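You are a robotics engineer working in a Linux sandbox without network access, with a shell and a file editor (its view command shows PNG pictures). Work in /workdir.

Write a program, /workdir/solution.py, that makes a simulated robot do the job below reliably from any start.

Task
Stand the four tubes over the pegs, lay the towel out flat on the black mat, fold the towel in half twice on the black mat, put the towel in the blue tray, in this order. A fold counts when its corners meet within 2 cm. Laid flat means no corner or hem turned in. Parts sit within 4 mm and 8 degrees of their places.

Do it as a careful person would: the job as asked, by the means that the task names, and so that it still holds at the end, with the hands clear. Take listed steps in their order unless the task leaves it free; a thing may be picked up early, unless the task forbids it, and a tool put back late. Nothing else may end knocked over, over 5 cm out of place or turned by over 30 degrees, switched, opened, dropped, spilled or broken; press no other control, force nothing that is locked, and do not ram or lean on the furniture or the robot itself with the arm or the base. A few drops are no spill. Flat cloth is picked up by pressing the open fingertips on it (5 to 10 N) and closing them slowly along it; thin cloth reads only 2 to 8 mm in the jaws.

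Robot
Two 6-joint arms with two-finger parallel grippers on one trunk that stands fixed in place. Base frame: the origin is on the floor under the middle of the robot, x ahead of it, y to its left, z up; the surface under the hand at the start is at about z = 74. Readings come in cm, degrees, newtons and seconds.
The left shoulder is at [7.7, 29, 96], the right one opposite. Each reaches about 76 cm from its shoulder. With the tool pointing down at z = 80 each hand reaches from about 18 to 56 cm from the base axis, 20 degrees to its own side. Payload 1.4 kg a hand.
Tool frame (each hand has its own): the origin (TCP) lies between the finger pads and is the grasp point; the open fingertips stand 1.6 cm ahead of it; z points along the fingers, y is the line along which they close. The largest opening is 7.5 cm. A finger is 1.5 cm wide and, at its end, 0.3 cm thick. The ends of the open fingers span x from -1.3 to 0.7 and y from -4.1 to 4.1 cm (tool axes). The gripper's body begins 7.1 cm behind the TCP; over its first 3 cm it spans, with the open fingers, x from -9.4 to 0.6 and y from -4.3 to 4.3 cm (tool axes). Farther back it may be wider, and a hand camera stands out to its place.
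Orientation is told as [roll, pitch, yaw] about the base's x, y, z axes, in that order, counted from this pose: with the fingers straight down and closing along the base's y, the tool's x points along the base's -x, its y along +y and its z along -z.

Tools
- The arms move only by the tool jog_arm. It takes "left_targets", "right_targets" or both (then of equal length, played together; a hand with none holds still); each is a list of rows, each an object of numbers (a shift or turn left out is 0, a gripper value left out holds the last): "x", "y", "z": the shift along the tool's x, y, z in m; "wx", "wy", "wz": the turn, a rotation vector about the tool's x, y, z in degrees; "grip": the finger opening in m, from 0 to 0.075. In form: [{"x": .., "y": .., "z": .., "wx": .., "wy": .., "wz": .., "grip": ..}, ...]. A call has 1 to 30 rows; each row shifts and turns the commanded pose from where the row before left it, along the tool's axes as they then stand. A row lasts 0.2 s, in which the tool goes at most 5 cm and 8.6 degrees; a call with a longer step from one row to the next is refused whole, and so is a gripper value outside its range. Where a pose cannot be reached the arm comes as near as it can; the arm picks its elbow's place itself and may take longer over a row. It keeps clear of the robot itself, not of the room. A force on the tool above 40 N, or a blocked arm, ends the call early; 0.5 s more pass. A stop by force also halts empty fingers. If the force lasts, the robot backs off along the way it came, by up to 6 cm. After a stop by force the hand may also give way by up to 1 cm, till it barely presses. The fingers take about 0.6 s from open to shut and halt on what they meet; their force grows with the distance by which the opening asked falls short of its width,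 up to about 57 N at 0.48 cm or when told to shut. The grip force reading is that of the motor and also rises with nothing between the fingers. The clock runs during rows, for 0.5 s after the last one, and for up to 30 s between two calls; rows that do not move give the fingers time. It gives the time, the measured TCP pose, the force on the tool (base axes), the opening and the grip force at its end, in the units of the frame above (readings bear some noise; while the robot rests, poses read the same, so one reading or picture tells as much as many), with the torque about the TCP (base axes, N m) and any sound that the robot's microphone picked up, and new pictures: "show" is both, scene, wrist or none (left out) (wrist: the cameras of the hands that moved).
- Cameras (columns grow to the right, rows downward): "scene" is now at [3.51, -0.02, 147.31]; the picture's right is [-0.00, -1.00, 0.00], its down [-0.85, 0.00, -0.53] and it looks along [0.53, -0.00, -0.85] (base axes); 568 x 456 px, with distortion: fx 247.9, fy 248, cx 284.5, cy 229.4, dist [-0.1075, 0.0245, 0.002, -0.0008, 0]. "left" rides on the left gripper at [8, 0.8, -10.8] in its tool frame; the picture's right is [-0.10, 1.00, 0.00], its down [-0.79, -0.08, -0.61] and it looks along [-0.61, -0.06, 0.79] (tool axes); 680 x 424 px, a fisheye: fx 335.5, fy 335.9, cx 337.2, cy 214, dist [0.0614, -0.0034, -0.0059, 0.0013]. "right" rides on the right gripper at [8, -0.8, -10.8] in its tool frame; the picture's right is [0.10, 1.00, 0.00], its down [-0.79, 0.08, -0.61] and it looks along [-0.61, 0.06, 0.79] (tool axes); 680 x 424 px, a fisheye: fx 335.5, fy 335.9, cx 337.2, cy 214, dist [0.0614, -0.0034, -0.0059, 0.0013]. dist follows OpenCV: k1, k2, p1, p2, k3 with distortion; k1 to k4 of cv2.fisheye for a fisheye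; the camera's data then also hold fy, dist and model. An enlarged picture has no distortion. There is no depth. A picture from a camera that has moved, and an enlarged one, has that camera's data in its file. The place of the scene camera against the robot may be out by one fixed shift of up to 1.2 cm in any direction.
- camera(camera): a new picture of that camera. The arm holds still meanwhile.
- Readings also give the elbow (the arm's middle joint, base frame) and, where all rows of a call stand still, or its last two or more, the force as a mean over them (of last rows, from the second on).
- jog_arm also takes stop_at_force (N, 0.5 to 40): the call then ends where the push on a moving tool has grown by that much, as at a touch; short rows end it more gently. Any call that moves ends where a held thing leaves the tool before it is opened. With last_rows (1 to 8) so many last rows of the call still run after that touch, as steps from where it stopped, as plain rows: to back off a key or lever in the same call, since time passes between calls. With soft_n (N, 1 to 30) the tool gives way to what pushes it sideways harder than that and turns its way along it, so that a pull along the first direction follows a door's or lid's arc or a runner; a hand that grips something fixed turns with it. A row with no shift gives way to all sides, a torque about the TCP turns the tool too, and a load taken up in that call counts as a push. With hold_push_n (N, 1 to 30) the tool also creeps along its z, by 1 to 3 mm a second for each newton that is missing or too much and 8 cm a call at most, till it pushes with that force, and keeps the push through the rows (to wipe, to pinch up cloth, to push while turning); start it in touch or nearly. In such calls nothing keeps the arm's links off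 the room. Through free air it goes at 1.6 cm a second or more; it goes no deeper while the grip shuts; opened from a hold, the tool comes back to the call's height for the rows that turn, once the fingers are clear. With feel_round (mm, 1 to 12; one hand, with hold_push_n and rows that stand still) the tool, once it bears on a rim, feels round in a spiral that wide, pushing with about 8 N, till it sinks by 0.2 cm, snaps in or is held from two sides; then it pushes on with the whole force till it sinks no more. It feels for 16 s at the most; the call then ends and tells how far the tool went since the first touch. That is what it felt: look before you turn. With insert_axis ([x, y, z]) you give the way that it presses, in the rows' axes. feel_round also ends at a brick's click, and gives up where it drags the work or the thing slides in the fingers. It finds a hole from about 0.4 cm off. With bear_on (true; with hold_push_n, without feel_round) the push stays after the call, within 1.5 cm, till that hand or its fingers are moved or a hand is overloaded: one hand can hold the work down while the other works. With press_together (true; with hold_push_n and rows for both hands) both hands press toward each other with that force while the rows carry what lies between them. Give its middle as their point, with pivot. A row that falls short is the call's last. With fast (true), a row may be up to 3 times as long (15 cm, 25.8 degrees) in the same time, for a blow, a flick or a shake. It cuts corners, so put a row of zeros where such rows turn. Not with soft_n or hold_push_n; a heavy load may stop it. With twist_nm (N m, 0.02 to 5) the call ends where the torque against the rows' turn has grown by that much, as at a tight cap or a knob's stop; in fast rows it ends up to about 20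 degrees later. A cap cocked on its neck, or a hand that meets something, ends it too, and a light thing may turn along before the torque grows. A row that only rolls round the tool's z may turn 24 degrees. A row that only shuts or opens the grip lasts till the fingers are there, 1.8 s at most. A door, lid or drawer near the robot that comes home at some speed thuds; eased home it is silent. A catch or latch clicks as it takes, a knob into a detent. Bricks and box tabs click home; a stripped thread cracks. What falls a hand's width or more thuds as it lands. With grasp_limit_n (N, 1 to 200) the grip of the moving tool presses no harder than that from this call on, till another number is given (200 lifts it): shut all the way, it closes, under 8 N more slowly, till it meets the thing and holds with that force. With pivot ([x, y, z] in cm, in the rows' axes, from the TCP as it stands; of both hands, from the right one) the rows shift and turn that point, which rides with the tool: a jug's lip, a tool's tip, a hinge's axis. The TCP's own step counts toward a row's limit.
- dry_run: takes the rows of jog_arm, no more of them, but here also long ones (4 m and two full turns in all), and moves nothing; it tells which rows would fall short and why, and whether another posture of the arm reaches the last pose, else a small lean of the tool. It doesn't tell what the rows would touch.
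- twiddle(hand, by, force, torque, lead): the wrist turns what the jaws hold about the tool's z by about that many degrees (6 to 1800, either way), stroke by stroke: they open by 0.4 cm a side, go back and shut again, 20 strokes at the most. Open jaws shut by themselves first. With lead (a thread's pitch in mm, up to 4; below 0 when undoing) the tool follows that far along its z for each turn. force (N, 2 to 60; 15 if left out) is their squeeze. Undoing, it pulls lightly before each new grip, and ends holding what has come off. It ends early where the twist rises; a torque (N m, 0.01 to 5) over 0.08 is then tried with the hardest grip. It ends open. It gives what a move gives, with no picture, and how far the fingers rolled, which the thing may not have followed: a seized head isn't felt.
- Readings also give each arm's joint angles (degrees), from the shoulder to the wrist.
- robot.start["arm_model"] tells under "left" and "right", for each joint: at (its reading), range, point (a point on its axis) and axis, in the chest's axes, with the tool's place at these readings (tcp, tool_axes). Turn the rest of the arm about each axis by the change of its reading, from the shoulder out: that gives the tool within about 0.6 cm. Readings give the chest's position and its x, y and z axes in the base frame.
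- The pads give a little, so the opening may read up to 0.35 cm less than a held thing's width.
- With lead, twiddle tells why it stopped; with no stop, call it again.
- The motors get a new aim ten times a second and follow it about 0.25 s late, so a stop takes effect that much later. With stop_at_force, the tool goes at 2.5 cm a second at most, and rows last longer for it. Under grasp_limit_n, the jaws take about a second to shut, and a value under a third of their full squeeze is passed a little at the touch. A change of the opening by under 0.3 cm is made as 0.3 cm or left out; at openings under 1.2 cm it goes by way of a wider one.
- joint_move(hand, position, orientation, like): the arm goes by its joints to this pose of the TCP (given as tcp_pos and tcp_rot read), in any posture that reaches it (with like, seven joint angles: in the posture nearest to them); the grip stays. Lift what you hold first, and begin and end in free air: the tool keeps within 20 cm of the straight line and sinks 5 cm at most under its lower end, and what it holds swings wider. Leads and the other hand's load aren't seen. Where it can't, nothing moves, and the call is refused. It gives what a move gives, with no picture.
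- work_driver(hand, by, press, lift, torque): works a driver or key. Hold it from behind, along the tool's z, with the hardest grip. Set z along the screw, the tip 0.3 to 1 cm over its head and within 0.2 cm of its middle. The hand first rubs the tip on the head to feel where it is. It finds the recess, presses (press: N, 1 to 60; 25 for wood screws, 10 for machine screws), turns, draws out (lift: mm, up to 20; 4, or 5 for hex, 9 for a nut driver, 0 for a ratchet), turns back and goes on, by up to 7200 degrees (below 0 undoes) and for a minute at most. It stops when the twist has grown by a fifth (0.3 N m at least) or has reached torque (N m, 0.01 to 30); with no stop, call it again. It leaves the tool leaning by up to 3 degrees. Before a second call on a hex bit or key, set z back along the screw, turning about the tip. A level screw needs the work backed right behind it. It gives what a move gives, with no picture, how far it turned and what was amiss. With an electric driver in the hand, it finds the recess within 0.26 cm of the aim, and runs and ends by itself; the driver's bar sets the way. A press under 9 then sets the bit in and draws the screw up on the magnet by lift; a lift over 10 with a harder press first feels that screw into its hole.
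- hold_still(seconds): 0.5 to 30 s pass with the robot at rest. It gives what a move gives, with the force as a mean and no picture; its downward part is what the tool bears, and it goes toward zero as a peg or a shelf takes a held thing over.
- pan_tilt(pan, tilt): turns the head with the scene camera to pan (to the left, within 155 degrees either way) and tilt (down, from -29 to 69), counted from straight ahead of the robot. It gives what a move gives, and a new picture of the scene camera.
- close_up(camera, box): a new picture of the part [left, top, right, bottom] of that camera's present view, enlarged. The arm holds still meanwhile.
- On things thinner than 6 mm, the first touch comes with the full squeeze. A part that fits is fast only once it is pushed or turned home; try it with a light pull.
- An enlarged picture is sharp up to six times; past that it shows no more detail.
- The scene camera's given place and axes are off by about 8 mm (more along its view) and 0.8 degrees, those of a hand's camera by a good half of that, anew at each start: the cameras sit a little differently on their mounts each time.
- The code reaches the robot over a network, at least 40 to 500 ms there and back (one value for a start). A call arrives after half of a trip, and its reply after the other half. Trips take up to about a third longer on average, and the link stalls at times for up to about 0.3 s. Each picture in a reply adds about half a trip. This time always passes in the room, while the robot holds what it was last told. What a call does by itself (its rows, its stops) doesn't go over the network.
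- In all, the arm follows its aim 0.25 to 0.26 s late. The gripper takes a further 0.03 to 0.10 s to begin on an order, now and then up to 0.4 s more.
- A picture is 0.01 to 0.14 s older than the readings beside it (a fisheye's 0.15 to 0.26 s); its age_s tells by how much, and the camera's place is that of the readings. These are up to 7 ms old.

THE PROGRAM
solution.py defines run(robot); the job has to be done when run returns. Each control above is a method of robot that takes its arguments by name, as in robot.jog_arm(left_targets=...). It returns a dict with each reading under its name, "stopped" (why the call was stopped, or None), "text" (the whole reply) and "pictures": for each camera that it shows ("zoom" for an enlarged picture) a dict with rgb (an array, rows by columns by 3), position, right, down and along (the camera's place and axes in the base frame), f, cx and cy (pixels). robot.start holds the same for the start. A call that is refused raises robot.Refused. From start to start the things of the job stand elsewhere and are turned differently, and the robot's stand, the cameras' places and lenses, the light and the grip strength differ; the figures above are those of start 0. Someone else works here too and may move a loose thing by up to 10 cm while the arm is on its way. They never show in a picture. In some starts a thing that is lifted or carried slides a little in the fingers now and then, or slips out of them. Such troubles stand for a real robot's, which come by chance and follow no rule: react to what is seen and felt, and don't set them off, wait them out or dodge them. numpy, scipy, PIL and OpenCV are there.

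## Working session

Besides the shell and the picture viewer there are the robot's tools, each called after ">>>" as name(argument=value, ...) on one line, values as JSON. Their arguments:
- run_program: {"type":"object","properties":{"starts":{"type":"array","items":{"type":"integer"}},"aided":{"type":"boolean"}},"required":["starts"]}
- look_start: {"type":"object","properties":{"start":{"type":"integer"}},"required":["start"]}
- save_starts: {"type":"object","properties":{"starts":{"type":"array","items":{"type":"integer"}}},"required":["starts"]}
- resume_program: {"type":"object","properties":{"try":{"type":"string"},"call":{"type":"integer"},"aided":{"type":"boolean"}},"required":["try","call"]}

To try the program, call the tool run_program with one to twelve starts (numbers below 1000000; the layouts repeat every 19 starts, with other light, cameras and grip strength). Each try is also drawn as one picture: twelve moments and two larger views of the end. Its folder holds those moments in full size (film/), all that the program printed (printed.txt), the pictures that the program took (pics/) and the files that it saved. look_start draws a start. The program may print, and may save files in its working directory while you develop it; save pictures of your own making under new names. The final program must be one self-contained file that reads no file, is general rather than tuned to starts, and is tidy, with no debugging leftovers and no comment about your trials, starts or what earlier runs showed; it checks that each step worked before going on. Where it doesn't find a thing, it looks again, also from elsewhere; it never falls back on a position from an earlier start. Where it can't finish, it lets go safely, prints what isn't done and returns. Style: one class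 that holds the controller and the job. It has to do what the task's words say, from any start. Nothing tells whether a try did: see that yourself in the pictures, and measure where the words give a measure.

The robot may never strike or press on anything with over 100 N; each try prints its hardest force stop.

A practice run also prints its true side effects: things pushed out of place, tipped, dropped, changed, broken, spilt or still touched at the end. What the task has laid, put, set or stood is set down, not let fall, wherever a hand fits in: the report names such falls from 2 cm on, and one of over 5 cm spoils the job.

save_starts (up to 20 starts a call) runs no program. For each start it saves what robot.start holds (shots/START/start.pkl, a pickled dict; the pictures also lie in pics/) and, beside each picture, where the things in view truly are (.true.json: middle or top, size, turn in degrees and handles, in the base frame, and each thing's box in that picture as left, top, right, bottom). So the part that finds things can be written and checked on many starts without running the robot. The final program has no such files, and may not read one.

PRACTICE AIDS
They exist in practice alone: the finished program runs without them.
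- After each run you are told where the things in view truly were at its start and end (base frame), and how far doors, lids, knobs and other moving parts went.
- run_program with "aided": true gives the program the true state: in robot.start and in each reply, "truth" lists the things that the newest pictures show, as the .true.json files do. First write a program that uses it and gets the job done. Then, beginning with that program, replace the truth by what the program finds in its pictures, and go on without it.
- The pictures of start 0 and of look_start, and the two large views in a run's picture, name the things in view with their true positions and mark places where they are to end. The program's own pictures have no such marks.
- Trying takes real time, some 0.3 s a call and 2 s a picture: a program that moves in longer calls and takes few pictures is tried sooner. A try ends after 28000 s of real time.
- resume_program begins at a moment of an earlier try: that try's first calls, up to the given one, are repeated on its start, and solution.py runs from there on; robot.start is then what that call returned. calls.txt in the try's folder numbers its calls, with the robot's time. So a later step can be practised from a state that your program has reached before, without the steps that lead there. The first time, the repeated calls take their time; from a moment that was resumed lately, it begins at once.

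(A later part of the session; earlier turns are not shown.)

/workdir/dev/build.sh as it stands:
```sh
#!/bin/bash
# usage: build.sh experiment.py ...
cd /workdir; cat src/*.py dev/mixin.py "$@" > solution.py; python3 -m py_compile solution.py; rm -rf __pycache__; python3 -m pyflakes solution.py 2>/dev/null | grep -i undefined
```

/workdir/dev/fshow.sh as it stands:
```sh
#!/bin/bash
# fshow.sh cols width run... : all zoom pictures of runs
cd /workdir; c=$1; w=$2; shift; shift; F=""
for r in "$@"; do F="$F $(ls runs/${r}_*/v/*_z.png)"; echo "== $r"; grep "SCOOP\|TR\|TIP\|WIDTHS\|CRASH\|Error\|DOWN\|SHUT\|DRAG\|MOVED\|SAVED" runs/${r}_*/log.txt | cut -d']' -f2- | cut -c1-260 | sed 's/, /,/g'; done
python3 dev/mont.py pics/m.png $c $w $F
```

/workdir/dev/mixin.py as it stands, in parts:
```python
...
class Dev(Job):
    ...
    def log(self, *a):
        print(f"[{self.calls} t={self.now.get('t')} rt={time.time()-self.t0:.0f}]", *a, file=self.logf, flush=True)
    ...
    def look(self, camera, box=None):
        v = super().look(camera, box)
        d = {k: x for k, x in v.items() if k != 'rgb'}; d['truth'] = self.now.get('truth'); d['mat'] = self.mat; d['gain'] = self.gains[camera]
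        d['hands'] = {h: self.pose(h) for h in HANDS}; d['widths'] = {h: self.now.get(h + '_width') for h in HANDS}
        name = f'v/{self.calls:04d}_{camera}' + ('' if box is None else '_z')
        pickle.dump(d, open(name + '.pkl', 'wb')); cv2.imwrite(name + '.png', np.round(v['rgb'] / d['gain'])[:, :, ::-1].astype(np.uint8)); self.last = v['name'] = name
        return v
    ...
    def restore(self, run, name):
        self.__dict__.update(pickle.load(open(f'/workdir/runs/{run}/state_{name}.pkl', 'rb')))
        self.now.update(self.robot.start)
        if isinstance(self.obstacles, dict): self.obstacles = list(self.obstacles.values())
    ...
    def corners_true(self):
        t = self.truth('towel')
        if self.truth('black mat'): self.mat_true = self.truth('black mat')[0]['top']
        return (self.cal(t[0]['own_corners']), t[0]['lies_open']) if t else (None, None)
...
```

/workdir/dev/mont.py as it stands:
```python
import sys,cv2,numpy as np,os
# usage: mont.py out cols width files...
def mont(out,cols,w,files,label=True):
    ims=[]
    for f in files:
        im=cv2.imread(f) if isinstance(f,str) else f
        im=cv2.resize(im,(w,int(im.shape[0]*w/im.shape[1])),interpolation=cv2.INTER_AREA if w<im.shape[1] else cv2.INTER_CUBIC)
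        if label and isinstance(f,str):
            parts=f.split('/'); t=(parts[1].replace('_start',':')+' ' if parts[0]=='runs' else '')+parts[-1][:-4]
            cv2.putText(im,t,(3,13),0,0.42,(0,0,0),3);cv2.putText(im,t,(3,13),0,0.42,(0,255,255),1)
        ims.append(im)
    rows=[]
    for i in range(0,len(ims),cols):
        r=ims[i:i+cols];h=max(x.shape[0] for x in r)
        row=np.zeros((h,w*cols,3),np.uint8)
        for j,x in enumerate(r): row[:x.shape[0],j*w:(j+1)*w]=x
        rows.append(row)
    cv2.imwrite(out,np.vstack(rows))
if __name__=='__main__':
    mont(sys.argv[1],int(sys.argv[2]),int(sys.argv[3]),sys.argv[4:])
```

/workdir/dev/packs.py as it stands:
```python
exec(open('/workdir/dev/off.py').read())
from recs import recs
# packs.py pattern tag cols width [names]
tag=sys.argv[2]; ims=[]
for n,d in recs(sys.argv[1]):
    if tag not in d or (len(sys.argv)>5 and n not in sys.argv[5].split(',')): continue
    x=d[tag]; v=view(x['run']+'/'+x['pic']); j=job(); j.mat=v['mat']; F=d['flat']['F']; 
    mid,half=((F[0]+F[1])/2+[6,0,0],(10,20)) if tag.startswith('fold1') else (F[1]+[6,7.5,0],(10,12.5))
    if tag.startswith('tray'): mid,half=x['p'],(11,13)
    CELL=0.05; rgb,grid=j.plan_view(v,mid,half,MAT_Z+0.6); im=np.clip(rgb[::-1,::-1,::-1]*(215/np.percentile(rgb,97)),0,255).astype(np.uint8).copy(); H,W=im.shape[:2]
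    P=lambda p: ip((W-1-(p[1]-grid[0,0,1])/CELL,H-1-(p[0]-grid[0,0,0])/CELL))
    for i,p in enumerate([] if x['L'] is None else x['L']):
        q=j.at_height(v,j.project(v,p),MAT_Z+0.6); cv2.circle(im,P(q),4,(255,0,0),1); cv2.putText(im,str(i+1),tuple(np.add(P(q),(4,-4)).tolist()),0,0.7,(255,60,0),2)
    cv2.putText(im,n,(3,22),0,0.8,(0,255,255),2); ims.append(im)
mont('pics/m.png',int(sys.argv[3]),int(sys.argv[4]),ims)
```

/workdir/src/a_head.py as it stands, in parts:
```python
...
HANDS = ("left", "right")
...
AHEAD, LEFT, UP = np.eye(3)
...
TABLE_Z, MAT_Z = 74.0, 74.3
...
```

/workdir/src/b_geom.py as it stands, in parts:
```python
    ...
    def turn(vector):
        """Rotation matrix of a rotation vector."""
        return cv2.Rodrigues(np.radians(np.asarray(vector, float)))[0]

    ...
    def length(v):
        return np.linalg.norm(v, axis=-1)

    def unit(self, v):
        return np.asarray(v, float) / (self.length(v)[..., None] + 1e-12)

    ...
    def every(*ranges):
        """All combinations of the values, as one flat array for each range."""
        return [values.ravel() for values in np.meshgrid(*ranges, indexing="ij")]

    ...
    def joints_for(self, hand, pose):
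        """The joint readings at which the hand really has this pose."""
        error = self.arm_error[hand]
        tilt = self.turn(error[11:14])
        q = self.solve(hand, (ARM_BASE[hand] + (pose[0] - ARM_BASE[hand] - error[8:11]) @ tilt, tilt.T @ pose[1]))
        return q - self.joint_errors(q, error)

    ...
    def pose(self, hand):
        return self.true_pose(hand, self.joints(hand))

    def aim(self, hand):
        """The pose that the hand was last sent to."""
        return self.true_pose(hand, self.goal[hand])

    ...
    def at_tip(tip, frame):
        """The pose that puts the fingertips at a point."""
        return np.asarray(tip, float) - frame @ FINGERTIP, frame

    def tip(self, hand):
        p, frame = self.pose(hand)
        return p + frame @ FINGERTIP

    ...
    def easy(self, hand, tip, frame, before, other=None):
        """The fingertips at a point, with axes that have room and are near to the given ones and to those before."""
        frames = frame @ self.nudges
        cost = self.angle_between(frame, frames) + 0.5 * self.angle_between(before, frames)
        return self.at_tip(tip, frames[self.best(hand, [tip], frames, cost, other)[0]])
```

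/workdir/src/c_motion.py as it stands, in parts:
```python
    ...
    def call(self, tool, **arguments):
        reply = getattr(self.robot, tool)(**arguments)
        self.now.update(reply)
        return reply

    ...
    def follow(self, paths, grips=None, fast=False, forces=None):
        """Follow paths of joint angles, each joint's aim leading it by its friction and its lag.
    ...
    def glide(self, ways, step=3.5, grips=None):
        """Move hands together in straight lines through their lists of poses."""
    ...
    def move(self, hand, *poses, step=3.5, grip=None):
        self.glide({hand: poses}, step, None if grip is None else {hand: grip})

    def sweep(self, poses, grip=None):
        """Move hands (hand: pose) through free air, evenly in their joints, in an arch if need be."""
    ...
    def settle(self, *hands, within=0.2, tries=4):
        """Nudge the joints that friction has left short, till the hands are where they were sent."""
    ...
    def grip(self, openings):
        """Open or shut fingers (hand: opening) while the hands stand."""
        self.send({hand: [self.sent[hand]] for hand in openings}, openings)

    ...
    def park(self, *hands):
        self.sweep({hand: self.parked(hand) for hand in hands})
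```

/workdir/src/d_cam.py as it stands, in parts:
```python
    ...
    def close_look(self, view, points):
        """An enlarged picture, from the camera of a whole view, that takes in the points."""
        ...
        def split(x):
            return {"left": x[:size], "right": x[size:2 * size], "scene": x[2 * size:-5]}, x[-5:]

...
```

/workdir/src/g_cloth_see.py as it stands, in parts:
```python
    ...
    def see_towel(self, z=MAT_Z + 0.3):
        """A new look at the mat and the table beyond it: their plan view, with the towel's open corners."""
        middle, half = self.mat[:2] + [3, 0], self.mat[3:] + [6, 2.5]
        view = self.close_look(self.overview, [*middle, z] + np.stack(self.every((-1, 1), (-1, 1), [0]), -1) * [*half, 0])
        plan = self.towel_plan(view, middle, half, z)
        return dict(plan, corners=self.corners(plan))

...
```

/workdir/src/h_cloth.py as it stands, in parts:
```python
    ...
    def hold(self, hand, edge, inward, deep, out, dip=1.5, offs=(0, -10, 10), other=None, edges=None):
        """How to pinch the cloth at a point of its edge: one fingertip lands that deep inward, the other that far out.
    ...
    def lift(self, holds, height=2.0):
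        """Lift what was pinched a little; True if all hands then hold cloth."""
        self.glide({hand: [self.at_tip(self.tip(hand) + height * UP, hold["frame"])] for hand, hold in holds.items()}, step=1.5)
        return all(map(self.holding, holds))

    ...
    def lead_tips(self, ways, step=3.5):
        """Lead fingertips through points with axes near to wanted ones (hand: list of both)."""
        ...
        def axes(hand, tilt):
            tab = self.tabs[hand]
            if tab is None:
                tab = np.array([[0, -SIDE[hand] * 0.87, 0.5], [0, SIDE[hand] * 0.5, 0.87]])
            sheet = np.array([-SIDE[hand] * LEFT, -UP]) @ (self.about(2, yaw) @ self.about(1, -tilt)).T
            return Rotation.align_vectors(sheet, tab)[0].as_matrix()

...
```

```bash
cd /workdir; sed -n 10,17p dev/foldlib.py; cut -d']' -f2- runs/066_start45/log.txt | cut -c1-220 | grep -v "^ corners\|shot" | head -30; echo; cut -d']' -f2- runs/099_start45/log.txt | cut -c1-220 | grep "DRAG\|MOVED\|TR" | head; echo; sed -n 12,39p dev/lib2.py | cut -c1-260; for r in 079 080 082 083 084 085; do echo == $r; grep "SCOOP\|TR" runs/${r}_start45/log.txt | cut -d']' -f2- | cut -c1-170 | sed 's/, /,/g' | head -8; done
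```

```text
def drag(j,hand,spot,shift,force=3,z=0.3,lean=0,opening=0,head=None):
    hd=j.bearing(hand,spot) if head is None else head
    F=j.easy(hand,spot,j.axes(hd,lean),j.axes(hd,lean))[1]; spot=np.r_[spot[:2],MAT_Z]
    j.sweep({hand:j.at_tip(spot+7*UP,F)},grip=opening); j.move(hand,j.at_tip(spot+2.5*UP,F)); j.settle(hand)
    j.move(hand,j.at_tip(spot+z*UP,F),step=0.7); j.follow({hand:[j.goal[hand]]},press=force); a=j.tip(hand)
    j.follow({hand:[j.joints_for(hand,j.at_tip(spot+z*UP+s*shift,F)) for s in np.linspace(0,1,6)[1:]]},press=force); b=j.tip(hand)
    j.log('DRAG',hand,a-spot,b-a,np.array(j.now[hand+'_contact_force']))
    j.move(hand,j.at_tip(b+3*UP,F),step=1); j.move(hand,j.at_tip(b+7*UP,F))
 TR start [[28.5, 18.6, 74.9], [29.4, -15.1, 74.9], [28.2, 19.0, 75.9], [28.8, -13.9, 76.1]] [(1.5, 0.1), (1.52, 0.0)]
 DRAG left [-0.19  0.15 -0.03] [0.71 0.23 0.05] [-5.7  1.   2.8]
 TR after [[28.5, 18.6, 75.0], [29.4, -15.1, 74.9], [28.7, 19.3, 75.7], [28.8, -13.9, 76.1]] [(0.0, 46.2), (1.52, 0.1)]
 MOVED [1.2, 0, 0] 2 top [ 0.5  0.3 -0.2] bottom [0.  0.  0.1]
 DRAG right [-0.28 -0.14 -0.11] [ 0.22 -0.82  0.13] [ 3.9  6.5 -2.3]
 TR after [[28.3, 18.6, 74.4], [29.4, -15.1, 75.0], [27.2, 18.6, 75.2], [29.3, -14.4, 76.3]] [(0.0, 46.2), (0.0, 44.6)]
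 MOVED [0, -1.2, 0] 2 top [ 0.5 -0.5  0.2] bottom [0.  0.  0.1]
 DRAG left [-0.3   0.07 -0.04] [-0.04 -0.24  0.04] [-4.4  7.6  6.4]
 TR after [[28.4, 18.6, 74.5], [29.4, -15.1, 75.0], [26.9, 18.5, 75.2], [29.3, -14.4, 76.3]] [(0.0, 45.9), (0.0, 44.7)]
 MOVED [0, -1.2, 0] 6 top [-0.3 -0.1  0. ] bottom [ 0.1 -0.   0.1]
 DRAG right [-0.24  0.03 -0.18] [-0.33  0.21  0.14] [8.  2.2 0.9]
 TR after [[28.4, 18.6, 74.5], [29.4, -15.1, 75.0], [26.9, 18.5, 75.2], [29.1, -14.3, 76.2]] [(0.0, 45.7), (0.0, 44.5)]
 MOVED [-1.2, 0, 0] 6 top [-0.2  0.1 -0.1] bottom [0. 0. 0.]
 DRAG left [-0.06  0.07  0.02] [-0.97  1.13  0.08] [ 4.4 -5.7 -2.5]
 TR after [[28.4, 18.6, 74.5], [29.4, -15.1, 75.0], [26.5, 19.1, 75.2], [28.3, -14.1, 75.9]] [(0.0, 45.8), (0.0, 44.0)]
 MOVED [-1.2, 1.2, 0] 1 top [-0.4  0.6  0. ] bottom [0. 0. 0.]
 DRAG right [-0.09 -0.15  0.02] [1.19 1.24 0.1 ] [-6.3 -5.5  3.3]
 TR after [[28.4, 18.6, 74.5], [29.4, -15.1, 75.0], [26.5, 19.1, 75.2], [28.4, -14.1, 76.1]] [(0.0, 46.4), (0.0, 44.9)]
 MOVED [1.2, 1.2, 0] 1 top [ 0.1 -0.   0.2] bottom [0. 0. 0.]

 TR start [[28.5, 18.6, 74.9], [29.4, -15.1, 74.9], [28.2, 19.0, 75.9], [28.8, -13.9, 76.1]] [1.5, 1.52]
 TR lift [[-3.3, 30.6, -1.2], [-1.8, -0.2, 1.4], [-4.1, 30.7, -0.2], [-0.9, 1.0, 2.7]] [0.0, 0.24]
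 TR end [[-0.2, 0.0, 0.2], [0.4, -2.9, 2.7], [-1.2, 0.1, 0.9], [0.1, -2.0, 4.5]] [0.0, 0.24]
 TR open [[-0.2, 0.0, 0.1], [0.4, -1.0, 1.8], [-1.3, 0.1, 0.1], [-1.4, 1.0, 0.1]] [0.0, 1.54]
 DRAG 2.4 [-0.24  0.05 -0.58] [-0.31  2.43 -0.25] 3.0 [-0.01  1.    0.09]
 TR ironed [[-0.2, 0.0, 0.1], [0.8, 0.3, 1.0], [-1.3, 0.1, 0.1], [-1.5, 0.6, 0.1]] [6.96, 1.54]

def scoop_plan(j,h,c,d,c2,yaw,tilts=range(20,51,10),tilts2=range(0,51,10)):
    flip,lean,t1,t2=j.every((90,-90),range(-40,41,10),tilts,tilts2)
    R=lambda t:Rotation.from_rotvec(t[:,None]*np.cross(d,UP),degrees=True).as_matrix()
    F=j.axes(j.heading(d)+flip,lean); A=R(t1)@F; B=j.about(2,yaw)@R(-t2)@F
    ra=j.room(h,j.at_tip(c+1.5*UP+d,A)); rb=j.room(h,j.at_tip(c2+1.5*UP,B))
    cost=0.3*np.abs(lean)-0.3*t1-0.3*t2+40*np.maximum(ROOM-np.minimum(ra,rb),0); i=cost.argmin()
    j.log('SCOOP',h,flip[i],'lean',lean[i],'tilts',t1[i],t2[i],'rooms',ra[i].round(1),rb[i].round(1))
    return F[i],t1[i],t2[i]
def scoop(j,h,c,d,F,tilt,w=3.5,under=0.8,force=4,out=1.2,rise=0.5):
    A=flipped(j,F,d,tilt,0); n=A[:,1]*np.sign(A[:,1]@d); base=np.r_[c[:2],MAT_Z+0.3*n[2]]
    at=lambda s,z=0,o=w:j.at_tip(base+s*d+z*UP+o/2*n,A)
    j.sweep({h:at(-out,7)},grip=w); j.move(h,at(-out,1.2),step=2.5); j.settle(h,within=0.25,tries=3)
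    j.move(h,at(-out),step=0.7); j.follow({h:[j.goal[h]]},press=force); T=lambda p:((j.pose(h)[0]-p[0])@np.c_[d,np.cross(UP,d),UP]).round(2)
    a=T(at(-out)); j.look(h,[170,40,510,260])
    j.follow({h:[j.joints_for(h,at(s)) for s in np.linspace(-out,under,6)[1:]]},press=force); b=T(at(under)); j.look(h,[170,40,510,260])
    ws=np.r_[np.arange(w-0.5,0.8,-0.5),0,0]; P=[at(under+rise*(w-o)/2*n@d,rise*(w-o)/2*n[2],o) for o in np.maximum(ws,0.4)]
    j.follow({h:[j.joints_for(h,p) for p in P]},{h:ws}); j.tabs[h]=None
    j.log('SHUT',a,b,T(P[-1]),j.now[h+'_width'],j.now[h+'_gripper_force']); j.look(h,[170,40,510,260]); return j.tip(h)
def flip_over(j,h,start,end,d,F,t1,t2,yaw,bulge=6,pics=1,ref=None,lift=1.0):
    way=end-start; L=j.length(way)
    Q=[(start+s*way+lift*z*L*UP+bulge*np.interp(s,[0,.3,.75,1],[0,1,1,0])*AHEAD,flipped(j,F,d,t1-(t1+t2)*u,yaw*u)) for s,z,u in ((0.1,0.15,0.1),(0.3,0.34,0.35),(0.5,0.41,0.55),(0.75,0.28,0.85),(0.94,0.1,1),(1,0,1))]
    if pics: j.lead_tips({h:Q[:3]},2); tr(j,'top',1,j.tip(h)); j.lead_tips({h:Q[3:]},2)
    else: j.lead_tips({h:Q},2)
    j.settle(h); j.log('TIP',j.tip(h)-end); tr(j,'end',pics,ref); j.look(h,[170,40,510,260])
def slip_out(j,h,out,w=2.0):
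    p,F=j.aim(h); j.grip({h:w}); j.tabs.pop(h,None)
    j.move(h,(p+1.5*out-0.8*F[:,2],F),(p+3*out-2.5*F[:,2],F),step=1); j.move(h,(p+3*out-2.5*F[:,2]+6*UP,F)); j.park(h)
BOX=[230,70,450,220]
== 079
 TR start [[-0.3,33.3,0.6],[0.6,-0.4,0.6],[-0.6,33.7,1.6],[-0.0,0.8,1.8]] [1.5,1.52]
 TR [[28.5,18.6,74.9],[29.4,-15.1,74.9],[28.2,19.0,75.9],[28.8,-13.9,76.1]]
 SCOOP right -90 lean 10 tilts 30 0 rooms -0.9 -0.9
== 080
 TR start [[-0.3,33.3,0.6],[0.6,-0.4,0.6],[-0.6,33.7,1.6],[-0.0,0.8,1.8]] [1.5,1.52]
 TR [[28.5,18.6,74.9],[29.4,-15.1,74.9],[28.2,19.0,75.9],[28.8,-13.9,76.1]]
 SCOOP left -90 lean 10 tilts 20 10 rooms -0.4 0.7
 TR shut [[-0.9,33.7,0.6],[0.8,1.0,1.0],[-1.2,34.1,1.6],[-0.2,1.6,1.8]] [0.2,1.52]
 TR top [[-7.3,16.9,-13.1],[0.2,-0.1,0.3],[-7.6,17.3,-12.1],[-1.1,-0.3,1.1]] [0.2,1.52]
 TR end [[-0.1,-0.1,0.3],[1.4,-0.8,1.9],[-0.5,0.5,1.2],[0.3,-1.9,2.6]] [0.2,1.52]
 TR done [[-0.2,-0.1,0.2],[0.5,-0.0,1.4],[-0.9,0.5,0.6],[-1.3,-0.9,0.6]] [2.0,1.52]
== 082
 TR start [[-0.3,33.3,0.6],[0.6,-0.4,0.6],[-0.6,33.7,1.6],[-0.0,0.8,1.8]] [1.5,1.52]
 SCOOP right 45 -90 L 10 t10/-10 s 0 r1.0/3.5
 TR shut [[-0.9,33.7,0.5],[-0.0,-0.1,0.0],[-1.2,34.1,1.5],[-0.6,1.2,1.2]] [1.5,0.1]
 TR top [[-9.0,17.2,-13.2],[-8.2,-16.6,-13.3],[-9.3,17.6,-12.2],[-0.9,-0.1,1.3]] [1.5,0.0]
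 TR end [[-0.1,0.0,0.1],[-2.8,-23.3,0.1],[-0.6,0.5,1.1],[0.2,-2.0,2.3]] [1.5,0.0]
 TR done [[-0.1,0.0,0.2],[-2.8,-23.3,0.1],[-0.7,0.5,1.0],[0.5,-1.4,1.6]] [1.5,2.0]
== 083
 TR start [[-0.3,33.3,0.6],[0.6,-0.4,0.6],[-0.6,33.7,1.6],[-0.0,0.8,1.8]] [1.5,1.52]
 SCOOP right 15 -90 L  0 t20/-20 s 0 r1.1/3.6
 TR shut [[-0.9,33.7,0.5],[1.1,1.2,0.6],[-1.2,34.1,1.6],[0.2,1.6,1.5]] [1.5,0.18]
 TR top [[-9.3,16.9,-12.9],[-0.1,-0.2,0.6],[-9.6,17.3,-11.9],[3.4,3.0,-13.1]] [1.5,0.18]
 TR end [[-0.1,0.0,0.4],[1.0,-1.3,1.7],[-0.5,0.4,1.4],[12.6,-13.6,0.3]] [1.5,0.18]
 TR done [[-0.1,0.0,0.5],[1.1,-0.4,1.8],[-0.2,0.4,1.6],[12.6,-13.6,0.2]] [1.5,1.98]
== 084
 TR start [[-0.3,33.3,0.6],[0.6,-0.4,0.6],[-0.6,33.7,1.6],[-0.0,0.8,1.8]] [1.5,1.52]
 SCOOP right -90 0 2.9
== 085
 TR start [[-0.3,33.3,0.6],[0.6,-0.4,0.6],[-0.6,33.7,1.6],[-0.0,0.8,1.8]] [1.5,1.52]
 SCOOP right -90 0 2.8
 TR lift [[-2.9,30.6,-5.1],[-0.1,-0.1,0.9],[-3.5,31.0,-4.1],[-0.0,1.6,2.7]] [1.5,0.2]
 SCOOP left 90 0 3.4
 TR lift [[-0.0,0.2,0.7],[-1.9,-31.0,-4.4],[-0.0,0.2,2.3],[-2.6,-29.4,-3.2]] [0.26,2.5]
```

```bash
cd /workdir; python3 dev/recs.py '109*' 12; python3 dev/packs.py '109*' fold1 4 480
```

```text
fold1: short | base moved L,R | true err L, R | measured L,R (vs base est)
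57.0  2.9 near (32.9,17.2) mv (-0.9, 0.1,-0.3) (-0.9,-0.7,-0.4) | err ( 0.9,-1.0, 0.7) ( 0.6,-0.8, 0.7) | meas (-0.2,-0.8) (-0.2,-0.4) 437
57.1  2.3 near (31.8,17.2) mv (-1.4,-0.1,-0.2) (-0.6,-0.1,-0.5) | err (-1.2, 0.2, 1.2) ( 0.2, 1.2, 1.4) | meas (-1.0,-0.1) (-0.6, 0.2) 449
58.0  2.3 near (30.4,12.3) mv (-0.3, 0.0,-0.2) (-0.1, 0.0, 0.0) | err ( 0.4,-0.6, 0.3) ( 0.2,-0.7, 0.0) | meas ( 0.2,-0.5) (-0.2,-0.2) 440
59.0  2.9 near (32.8,16.8) mv (-0.6, 0.0,-0.4) ( 0.7,-0.2, 0.0) | err ( 1.2,-1.3, 0.5) ( 0.5,-0.2, 1.2) | meas ( 0.2,-0.5) ( 0.8,-0.9) 436
60.0  2.3 near (30.3,16.1) mv (-0.7, 0.0,-0.5) ( 0.1, 0.1,-0.6) | err ( 0.8,-1.1,-0.2) (-2.4,-1.4, 1.4) | meas ( 0.1,-0.2) (-1.5, 0.0) 441
61.0  2.9 near (31.8,16.3) mv (-0.6, 0.2,-0.2) ( 0.4, 0.0,-0.1) | err ( 1.8,-0.5, 0.7) ( 0.8,-0.6,-0.5) | meas ( 0.6,-0.2) ( 1.3, 0.4) 455
62.0  2.3 near (28.2,16.5) mv ( 0.9, 0.2, 0.1) ( 0.3, 0.1,-0.5) | err (-1.5,-1.2, 0.2) (-0.5,-0.8, 0.1) | meas (-0.2,-0.1) (-0.2, 0.1) 444
62.1  2.9 near (27.9,16.6) mv ( 0.5, 0.8, 0.0) (-0.1, 0.0,-0.2) | err (-0.9,-0.2, 1.9) ( 2.4, 0.4, 0.8) | meas (-0.9,-0.5) ( 1.6,-0.4) 446
63.1  2.3 near (33.1,16.9) mv ( 0.3, 0.2,-0.8) ( 0.4,-0.7,-0.7) | err (-0.7,-0.5,-0.1) (-0.4,-0.3, 1.3) | meas ( 0.0,-0.4) (-0.4,-0.5) 433
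63.2  2.9 near (33.0,16.6) mv (-1.3,-0.2,-0.8) ( 0.8,-0.9,-1.0) | err ( 1.3,-1.2, 0.6) ( 0.0,-0.2, 1.2) | meas ( 0.2,-0.7) ( 0.3,-0.5) 435
64.0  2.3 near (31.3,17.5) mv ( 0.0, 0.1, 0.0) ( 0.0, 0.0,-0.1) | err (-0.2, 0.6, 1.1) ( 2.1, 1.6, 0.8) | meas (-0.4, 0.6) ( 1.0, 0.3) 434
65.0  2.9 near (28.4,16.4) mv ( 0.6, 0.7,-0.2) (-0.2, 0.0,-0.7) | err (-1.3, 0.4, 0.3) ( 0.4, 1.2, 1.0) | meas (-0.3, 0.7) ( 0.3, 0.5) 447
66.0  2.3 near (32.0,18.4) mv ( 0.1, 0.0, 0.0) (-0.5, 0.1,-0.4) | err (-0.1, 0.2, 0.6) ( 1.4, 1.2, 0.4) | meas (-0.1, 0.1) ( 0.6, 0.4) 443
67.0  2.9 near (31.5,18.1) mv ( 0.1,-0.4, 0.0) ( 0.4,-0.4, 0.0) | err (-0.6, 0.5, 1.1) ( 0.5, 1.8, 1.3) | meas ( 0.8, 0.1) ( 0.9, 0.2) 425
67.1  2.3 near (32.9,18.8) mv ( 0.2, 0.1, 0.0) ( 0.1, 0.0, 0.0) | err (-0.6,-0.1, 1.0) ( 1.3, 1.1, 1.3) | meas (-0.8, 0.2) ( 0.6, 0.3) 446
68.0  2.3 near (29.4,17.2) mv ( 1.2, 0.4,-0.1) ( 0.0, 0.2, 0.0) | err (-1.6, 0.2, 0.1) ( 0.1, 1.1, 0.5) | meas (-0.3, 0.5) ( 0.0, 0.9) 456
68.1  2.9 near (29.1,16.4) mv ( 0.7, 0.2, 0.1) (-0.4, 0.1,-0.7) | err (-0.8,-0.9, 0.6) ( 0.5, 1.1, 1.0) | meas (-0.2,-0.5) ( 0.4, 0.3) 440
fold2: extra | L1 moved | L2-L1, L3-L1, L4-L1 | pair | meas
57.0  0.3 mv (-0.1,-0.3) | (-0.2,-0.6, 0.7) ( 1.2,-1.4, 0.0) ( 0.3, 0.0, 0.9) | 1.9 | meas ( 1.4, 0.0) 220
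57.1  0.8 mv (-0.1,-0.1) | (-1.1, 0.8, 0.7) (-2.2, 1.3, 2.3) (-0.5, 1.6, 0.9) | 3.4 | meas ( 1.7, 1.6) 225
58.0  0.8 mv ( 0.0,-0.1) | (-1.9, 0.2, 0.0) ( 0.4,-2.1, 0.0) (-0.6,-1.1, 0.6) | 3.3 | meas (-0.3,-1.0) 232
59.0  0.8 mv (-0.1,-0.1) | ( 0.3,-0.4, 0.7) ( 3.9, 0.8, 1.3) ( 1.0, 1.6, 0.6) | 4.2 | meas ( 2.1, 0.8) 228
60.0  0.3 mv (-0.7, 0.7) | (-3.1,-0.4, 0.0) ( 2.1,-2.8, 1.9) (-0.6,-1.2, 1.2) | 6.0 | meas (-3.7, 2.2) 219
61.0  0.3 mv (-0.3,-0.6) | ( 0.2, 0.3, 0.0) ( 3.7,-1.6, 0.1) ( 1.1,-0.5, 0.6) | 4.0 | meas ( 0.8, 4.8) 225
62.0  0.8 mv (-6.9,25.2) | (-0.9,-1.0,-0.1) (-3.5,21.2,20.9) (-3.0,21.0,20.2) | 30.7 | meas (-7.7,26.7) 140
62.1  0.8 mv ( 0.0,-0.1) | ( 1.6, 0.6, 0.6) (-1.1,-2.1, 0.0) ( 1.0, 3.0, 1.8) | 5.8 | meas (-0.3, 0.5) 245
63.1  0.3 mv (-0.2,-0.1) | (-1.4,-0.2, 0.9) ( 0.1,-0.3, 1.0) ( 0.4, 1.5, 2.3) | 2.8 | meas ( 1.4,-0.5) 212
63.2  0.3 mv (-0.2,-0.1) | (-0.6, 0.0, 1.0) ( 1.6,-0.2, 1.9) (-0.6, 1.1, 0.8) | 2.8 | meas ( 2.3, 4.4) 206
64.0  0.3 mv (-0.2,-0.1) | ( 1.8, 2.2, 0.4) (-0.5,-3.5, 0.2) ( 0.6,-0.3, 2.6) | 6.1 | meas (-0.5,-1.7) 231
65.0  0.3 mv ( 0.0, 0.0) | (-0.3, 2.0, 1.0) ( 0.8,-2.2, 0.4) (-0.3,16.7,-0.3) | 18.9 | meas ( 0.6,-2.5) 239
66.0  0.8 mv (-0.1,-0.1) | ( 1.3, 1.5, 0.4) ( 1.4,27.4,-0.6) ( 0.6,23.2,-0.6) | 27.4 | meas (-0.3, 1.5) 337
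67.0  0.8 mv ( 0.0, 0.0) | ( 0.2, 1.0, 0.2) (-0.1, 0.7, 1.5) ( 1.8, 1.8, 1.6) | 3.0 | meas ( 0.4, 0.3) 207
67.1  0.3 mv (-0.1, 0.0) | ( 0.6, 0.8, 0.4) (-0.6,-1.5, 0.2) (-0.1, 1.0, 1.6) | 2.9 | meas ( 0.6, 5.7) 234
68.0  0.3 mv ( 0.1, 0.0) | (-0.7, 1.3, 0.3) ( 0.6,-3.4, 0.0) ( 2.9, 0.2, 1.3) | 4.9 | meas (-0.1,-3.4) 255
68.1  0.3 mv (-0.1, 0.0) | ( 0.1, 0.8, 0.6) ( 0.5,-1.1, 0.1) (-0.9,17.9, 0.0) | 19.1 | meas ( 3.8,-0.2) 249
```

View /workdir/pics/m.png

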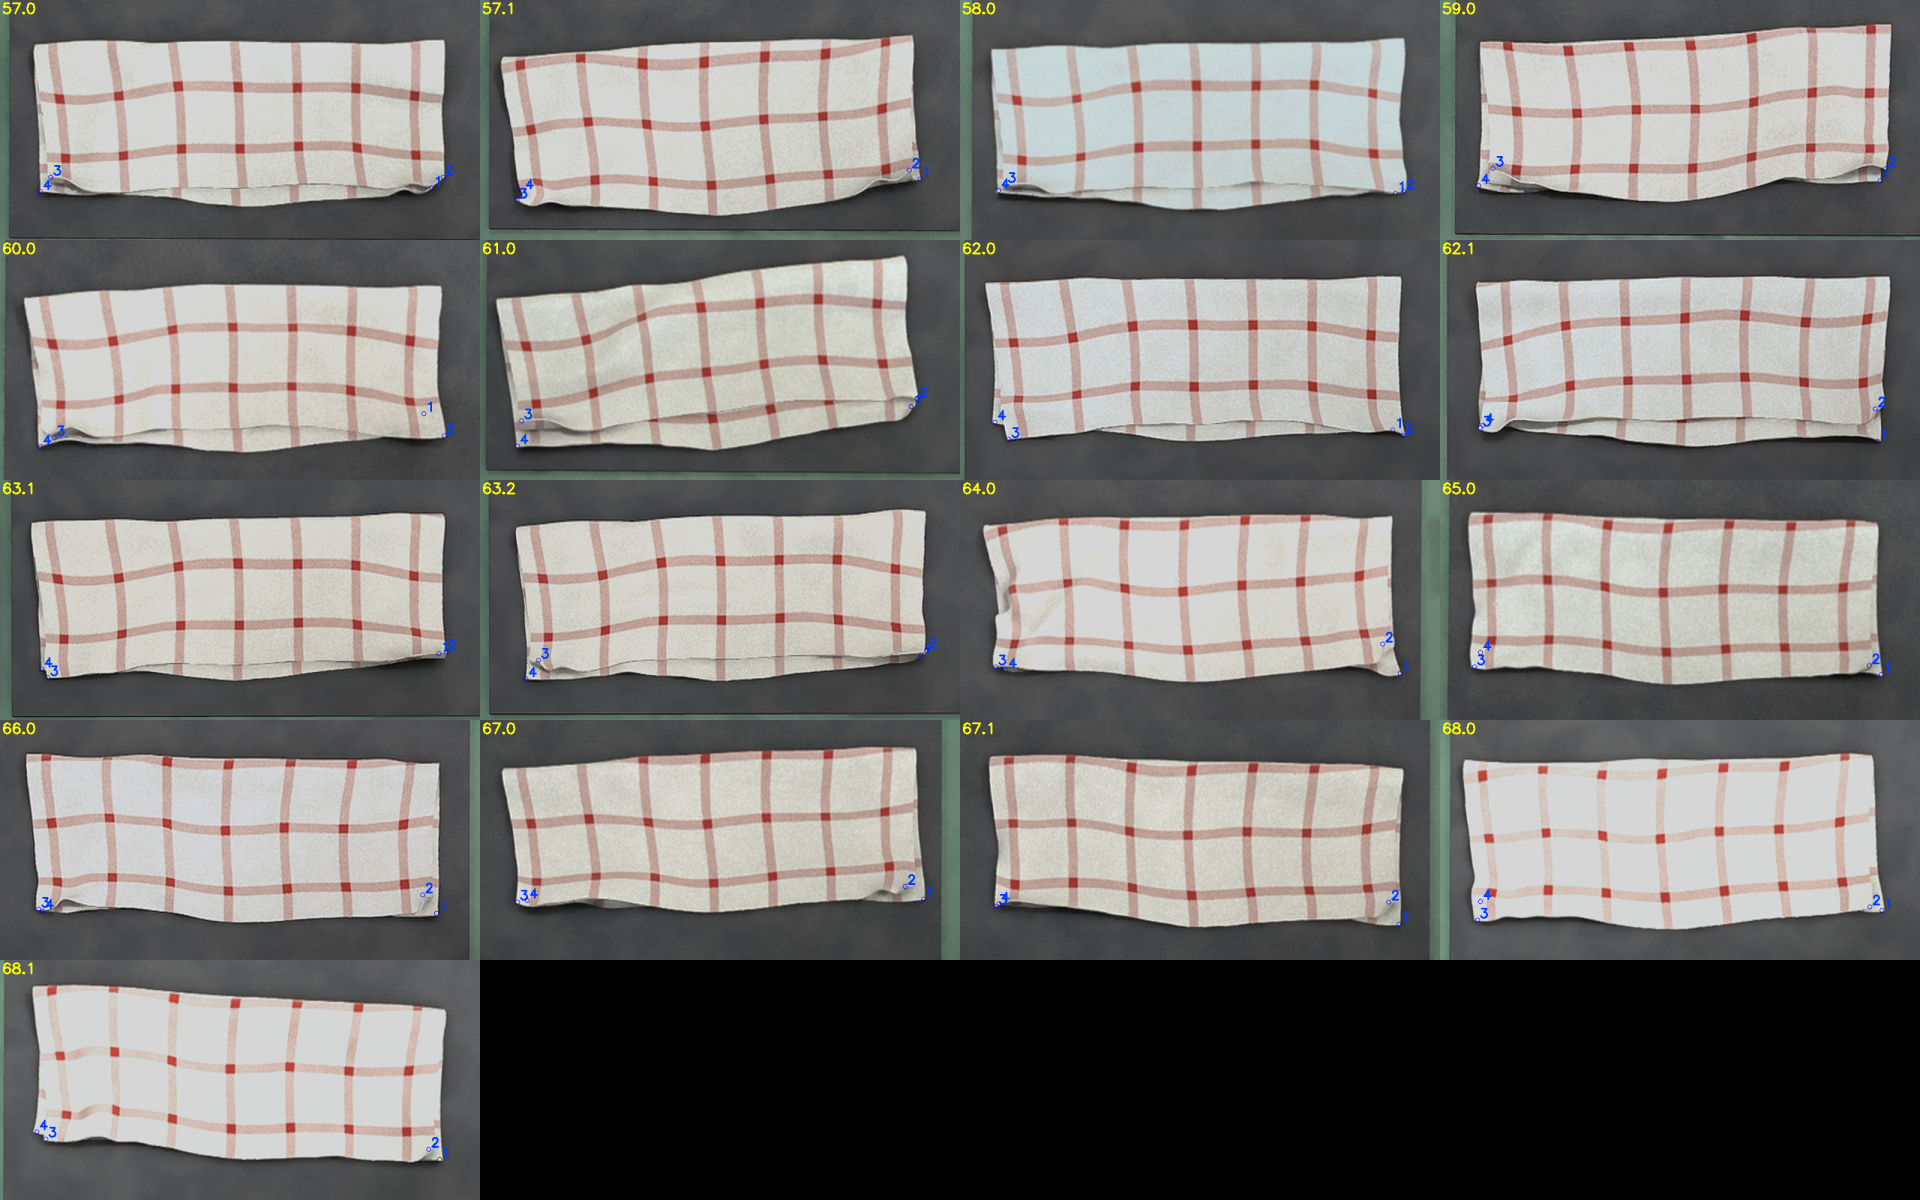

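```bash
cd /workdir; cat > dev/lib4.py <<'EOF'
import json,re
BOX=[200,50,480,230]
WAYS=np.array([-AHEAD,AHEAD,LEFT,-LEFT])
PEEL=((0.07,0.08,0),(0.17,0.12,0.1),(0.33,0.14,0.4),(0.8,0.13,1),(0.95,0.07,1),(1,0,1))
def flat_of(run):
    L=open(f'/workdir/runs/{run}/log.txt').read().split('FLAT'); C=np.array(json.loads(L[1].split('\n')[0]))
    T=np.array(json.loads(re.findall(r'shot \S+ \w+ (\[\[.*\]\]) ',L[0])[-1])); return C,np.linalg.norm(C[:,None]-T,axis=2).argmin(1)
def layers(j):
    C=j.corners_true()[0]
    return None if C is None else C[j.order][[1,3,2,0]]
def tr(j,tag,rel=0):
    j.look('scene'); L=layers(j); j.log('TR',tag,None if L is None else (L-rel).round(1).tolist(),[j.now[h+'_width'] for h in HANDS]); return L
def down(j,holds,force,high=7):
    above=lambda z:{h:j.at_tip(H['tip']+z*UP,H['frame']) for h,H in holds.items()}; w0=max(H['opening'] for H in holds.values())
    j.sweep(above(high),grip=w0); j.glide({h:[p] for h,p in above(1.4).items()},step=2.5); j.settle(*holds,within=0.25,tries=3)
    j.glide({h:[p] for h,p in above(0).items()},step=0.7); j.follow({h:[j.goal[h]] for h in holds},forces=dict.fromkeys(holds,-force*UP))
    j.log('DOWN',[j.tip(h)-H['tip'] for h,H in holds.items()])
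def slide(j,holds,ws,force,push0,gain=3):
    w0=max(H['opening'] for H in holds.values()); off={h:(j.tip(h)-H['tip'])@H['inward'] for h,H in holds.items()}; push=dict.fromkeys(holds,push0*force); T=[]
    for w in ws:
        go=(w0-max(w,0.6))/2
        P={h:j.at_tip(H['tip']+(go+off[h])*H['inward']+go*H.get('rise',0)*UP,H['frame']) for h,H in holds.items()}
        for _ in range(2):
            try: j.follow({h:[j.joints_for(h,P[h])] for h in holds},dict.fromkeys(holds,w),forces={h:push[h]*H['inward']-force*UP for h,H in holds.items()}); break
            except Blocked: T.append('alarm')
        for h,H in holds.items():
            lag=(w0-j.now[h+'_width'])/2+off[h]-(j.tip(h)-H['tip'])@H['inward']; T.append((round(j.now[h+'_width'],1),round(float(push[h]),1),round(float(lag),2),round(float(j.tip(h)[2]-MAT_Z),2))); push[h]+=gain*lag
    j.log('SHUT',T)
    j.follow({h:[j.joints_for(h,j.at_tip(j.tip(h),H['frame']))] for h,H in holds.items()})
def gather(j,holds,force=5):
    down(j,holds,force); w0=max(H['opening'] for H in holds.values()); slide(j,holds,np.r_[np.arange(w0-0.5,0.9,-0.5),0],force,0.55)
    j.tabs.update({h:H['tab'] for h,H in holds.items()})
def iron(j,spots,z,reach=7,dip=-3,force=4,push0=-0.2,high=4,step=0.9):
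    """spots: hand -> (anchor, out)"""
    holds={}
    for h,(a,out) in spots.items():
        H=j.hold(h,a,-out,0,0.6,dip+1.5,offs=[0]); H['tip'][2]=MAT_Z+z; H['rise']=np.radians(dip); holds[h]=H
    down(j,holds,force,high); slide(j,holds,np.linspace(0.6,reach,int(reach/step)+1)[1:],force,push0)
    j.glide({h:[(j.aim(h)[0]+1.5*UP,j.aim(h)[1])] for h in holds},step=0.8); j.glide({h:[(j.aim(h)[0]+6*UP,j.aim(h)[1])] for h in holds})
def flip(j,left,right,a=6.4,deep=3.5,out=0.8,dip=3,extra=0.3,tilt=20,low=1.4,h='left',shape=PEEL):
    along=j.unit(right-left); H=j.hold(h,left+a*np.cross(UP,along),along,deep,out,dip,offs=[0]); holds={h:H}
    gather(j,holds); start=np.r_[j.tip(h)[:2],MAT_Z]; j.log('TIP',start-left)
    j.lift(holds,0.8)
    end=right+(start-left)-(2*(start-left)@along+extra)*along; way=end-start
    Q=[(start+s*way+max(z*j.length(way),low)*UP,j.turn(t*tilt*np.cross(UP,along))@H['frame']) for s,z,t in shape]
    j.lead_tips({h:Q},2); j.settle(h); j.log('TIP',j.tip(h)-right,j.pose(h)[1][:,2]); return end,along
def top(j,p,h='left'):
    j.sweep({h:j.easy(h,np.r_[p[:2],MAT_Z+9]+[0,0,0],j.axes(),j.axes())},grip=7.5); j.call('hold_still',seconds=0.5); j.close_look(j.look(h),p+np.stack(j.every((-3,15),(-4,9),(0,2)),-1))
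EOF
cat > dev/e46.py <<'EOF'
def main(j):
    run='065_start45'; j.restore(run,'fold1'); C,j.order=flat_of(run); A=tr(j,'start'); B=A.copy(); B[:,2]=MAT_Z; k=j.run_no-124; h='left'
    end,along=flip(j,B[3],B[0],extra=0.0,tilt=[10,25][k]); tr(j,'end',B[0]); j.grip({h:3}); j.tabs.pop(h); p,F=j.aim(h); j.move(h,(p+4*UP,F),step=1.5); tr(j,'open',B[0]); top(j,B[0])
    iron(j,{h:(end-4.3*along,along)},0.5,7.4,dip=[-3,-1.5][k]); tr(j,'iron',B[0]); top(j,B[0]); j.park(h); j.see_towel()
EOF
dev/build.sh dev/lib4.py dev/e46.py
```

```text
(no output)
```

>>> resume_program(try="065_start45", call=227, aided=true)

```text
start 45: the program ran to its end; ended at 463 s after 53 calls; force stops 0; side effects: none; picture: runs/124_start45/film.png
truly, at the start (base frame, cm): peg drainer middle [55.0, -24.6, 76.5], turned -86.0 degrees; rinsed tube middle [61.5, -34.4, 77.3], turned -159.0 degrees; rinsed tube middle [44.9, -22.8, 77.3], turned 165.0 degrees; rinsed tube middle [37.8, -25.8, 77.3], turned -52.0 degrees; rinsed tube middle [35.7, -33.3, 77.3], turned -124.0 degrees; towel middle [55.4, 40.7, 75.9], its own corners [[50.9, 46.1, 77.2], [50.3, 31.8, 74.5], [63.6, 32.1, 74.5], [62.6, 49.1, 74.8]], 30% lying open; black mat top [43.0, 3.5, 74.3], turned -90.0 degrees; tray top [33.5, 39.2, 74.4], turned -93.0 degrees; blue tray middle [33.5, 39.2, 75.1], turned -93.0 degrees; low tub middle [55.8, 40.6, 76.0], turned -88.0 degrees
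truly, at the end (base frame, cm): peg drainer middle [55.0, -24.6, 76.5], turned -86.0 degrees; rinsed tube middle [61.5, -34.4, 77.3], turned -159.0 degrees; rinsed tube middle [44.9, -22.8, 77.3], turned 165.0 degrees; rinsed tube middle [37.8, -25.8, 77.3], turned -52.0 degrees; rinsed tube middle [35.7, -33.3, 77.3], turned -124.0 degrees; towel middle [35.3, -6.3, 74.8], its own corners [[30.1, -14.5, 74.9], [29.4, -13.2, 76.0], [29.9, -15.8, 75.5], [29.0, -13.3, 75.4]], 29% lying open; black mat top [43.0, 3.5, 74.3], turned -90.0 degrees; tray top [33.5, 39.2, 74.4], turned -93.0 degrees; blue tray middle [33.5, 39.2, 75.1], turned -93.0 degrees; low tub middle [55.8, 40.6, 76.0], turned -88.0 degrees
```

>>> resume_program(try="065_start45", call=227, aided=true)

```text
start 45: the program ran to its end; ended at 464 s after 52 calls; force stops 0; side effects: none; picture: runs/125_start45/film.png
truly, at the start (base frame, cm): peg drainer middle [55.0, -24.6, 76.5], turned -86.0 degrees; rinsed tube middle [61.5, -34.4, 77.3], turned -159.0 degrees; rinsed tube middle [44.9, -22.8, 77.3], turned 165.0 degrees; rinsed tube middle [37.8, -25.8, 77.3], turned -52.0 degrees; rinsed tube middle [35.7, -33.3, 77.3], turned -124.0 degrees; towel middle [55.4, 40.7, 75.9], its own corners [[50.9, 46.1, 77.2], [50.3, 31.8, 74.5], [63.6, 32.1, 74.5], [62.6, 49.1, 74.8]], 30% lying open; black mat top [43.0, 3.5, 74.3], turned -90.0 degrees; tray top [33.5, 39.2, 74.4], turned -93.0 degrees; blue tray middle [33.5, 39.2, 75.1], turned -93.0 degrees; low tub middle [55.8, 40.6, 76.0], turned -88.0 degrees
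truly, at the end (base frame, cm): peg drainer middle [55.0, -24.6, 76.5], turned -86.0 degrees; rinsed tube middle [61.5, -34.4, 77.3], turned -159.0 degrees; rinsed tube middle [44.9, -22.8, 77.3], turned 165.0 degrees; rinsed tube middle [37.8, -25.8, 77.3], turned -52.0 degrees; rinsed tube middle [35.7, -33.3, 77.3], turned -124.0 degrees; towel middle [35.4, -7.7, 74.9], its own corners [[30.2, -14.5, 74.7], [30.5, -17.1, 75.5], [29.9, -17.8, 74.4], [28.7, -13.1, 75.1]], 29% lying open; black mat top [43.0, 3.5, 74.3], turned -90.0 degrees; tray top [33.5, 39.2, 74.4], turned -93.0 degrees; blue tray middle [33.5, 39.2, 75.1], turned -93.0 degrees; low tub middle [55.8, 40.6, 76.0], turned -88.0 degrees
```

```bash
cd /workdir; dev/fshow.sh 3 520 124 125
```

```text
== 124
 TR start [[29.4,-15.1,74.9],[28.8,-13.9,76.1],[28.2,19.0,75.9],[28.5,18.6,74.9]] [1.5,1.52]
 DOWN [array([-0.21, 0.24,-0.24])]
 SHUT [(3.8,2.8,0.11,-0.18),(3.3,3.1,0.18,-0.16),(2.6,3.6,-0.24,-0.16),(2.2,2.9,-0.3,-0.12),(1.7,2.0,-0.16,-0.13),(1.2,1.5,-0.02,-0.12),(0.4,1.4,0.04,-0.03)]
 TIP [ 5.99 -2.91  0.  ]
 TIP [5.42 3.54 0.86] [-0.01 -0.07 -1.  ]
 TR end [[0.0,0.0,0.7],[-0.6,1.5,1.9],[0.3,2.4,4.7],[0.9,3.4,3.8]] [0.36,1.52]
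 TR open [[0.0,0.0,0.6],[-1.1,1.2,1.3],[-0.2,-1.3,1.2],[-0.3,1.5,1.3]] [3.04,1.52]
 DOWN [array([-0.26, 0.09,-0.38])]
 SHUT [(1.5,-0.8,-0.07,0.22),(2.3,-1.0,-0.26,0.21),(3.2,-1.8,-0.04,0.23),(4.0,-1.9,0.16,0.23),(4.8,-1.4,0.11,0.32),(5.7,-1.1,-0.22,0.29),(6.5,-1.8,0.09,0.3),(7.4,-1.5,-0.1,0.32)]
 TR iron [[-0.1,0.0,0.6],[-1.2,1.2,1.1],[-0.3,-1.3,1.2],[-0.8,1.3,1.7]] [7.4,1.52]
== 125
 TR start [[29.4,-15.1,74.9],[28.8,-13.9,76.1],[28.2,19.0,75.9],[28.5,18.6,74.9]] [1.5,1.52]
 DOWN [array([-0.21, 0.28,-0.22])]
 SHUT [(3.8,2.8,0.15,-0.16),(3.3,3.2,-0.56,-0.12),(2.6,1.5,-0.1,-0.17),(2.1,1.2,0.02,-0.17),(1.8,1.3,0.04,-0.16),(1.2,1.4,0.08,-0.12),(0.3,1.6,0.23,-0.06)]
 TIP [ 6.32 -2.56  0.  ]
 TIP [6.21 3.01 1.08] [ 0.2  -0.03 -0.98]
 TR end [[0.0,0.0,0.7],[-0.8,1.7,1.7],[2.2,7.2,2.6],[2.7,6.9,2.1]] [0.32,1.52]
 TR open [[0.0,0.1,0.7],[-0.8,1.7,1.7],[2.4,7.5,1.9],[2.8,7.2,1.3]] [3.0,1.52]
 DOWN [array([-0.06, 0.28,-0.4 ])]
 SHUT [(1.4,-0.8,-0.32,0.24),(2.3,-1.8,-0.2,0.23),(3.2,-2.4,-0.03,0.21),(4.0,-2.5,0.11,0.25),(4.9,-2.1,0.02,0.25),(5.6,-2.1,0.04,0.24),(6.5,-1.9,0.04,0.27),(7.4,-1.8,-0.26,0.12)]
 TR iron [[0.0,0.0,0.4],[-1.5,1.4,0.8],[-0.3,-3.3,0.1],[0.3,-2.6,1.2]] [7.44,1.52]
```

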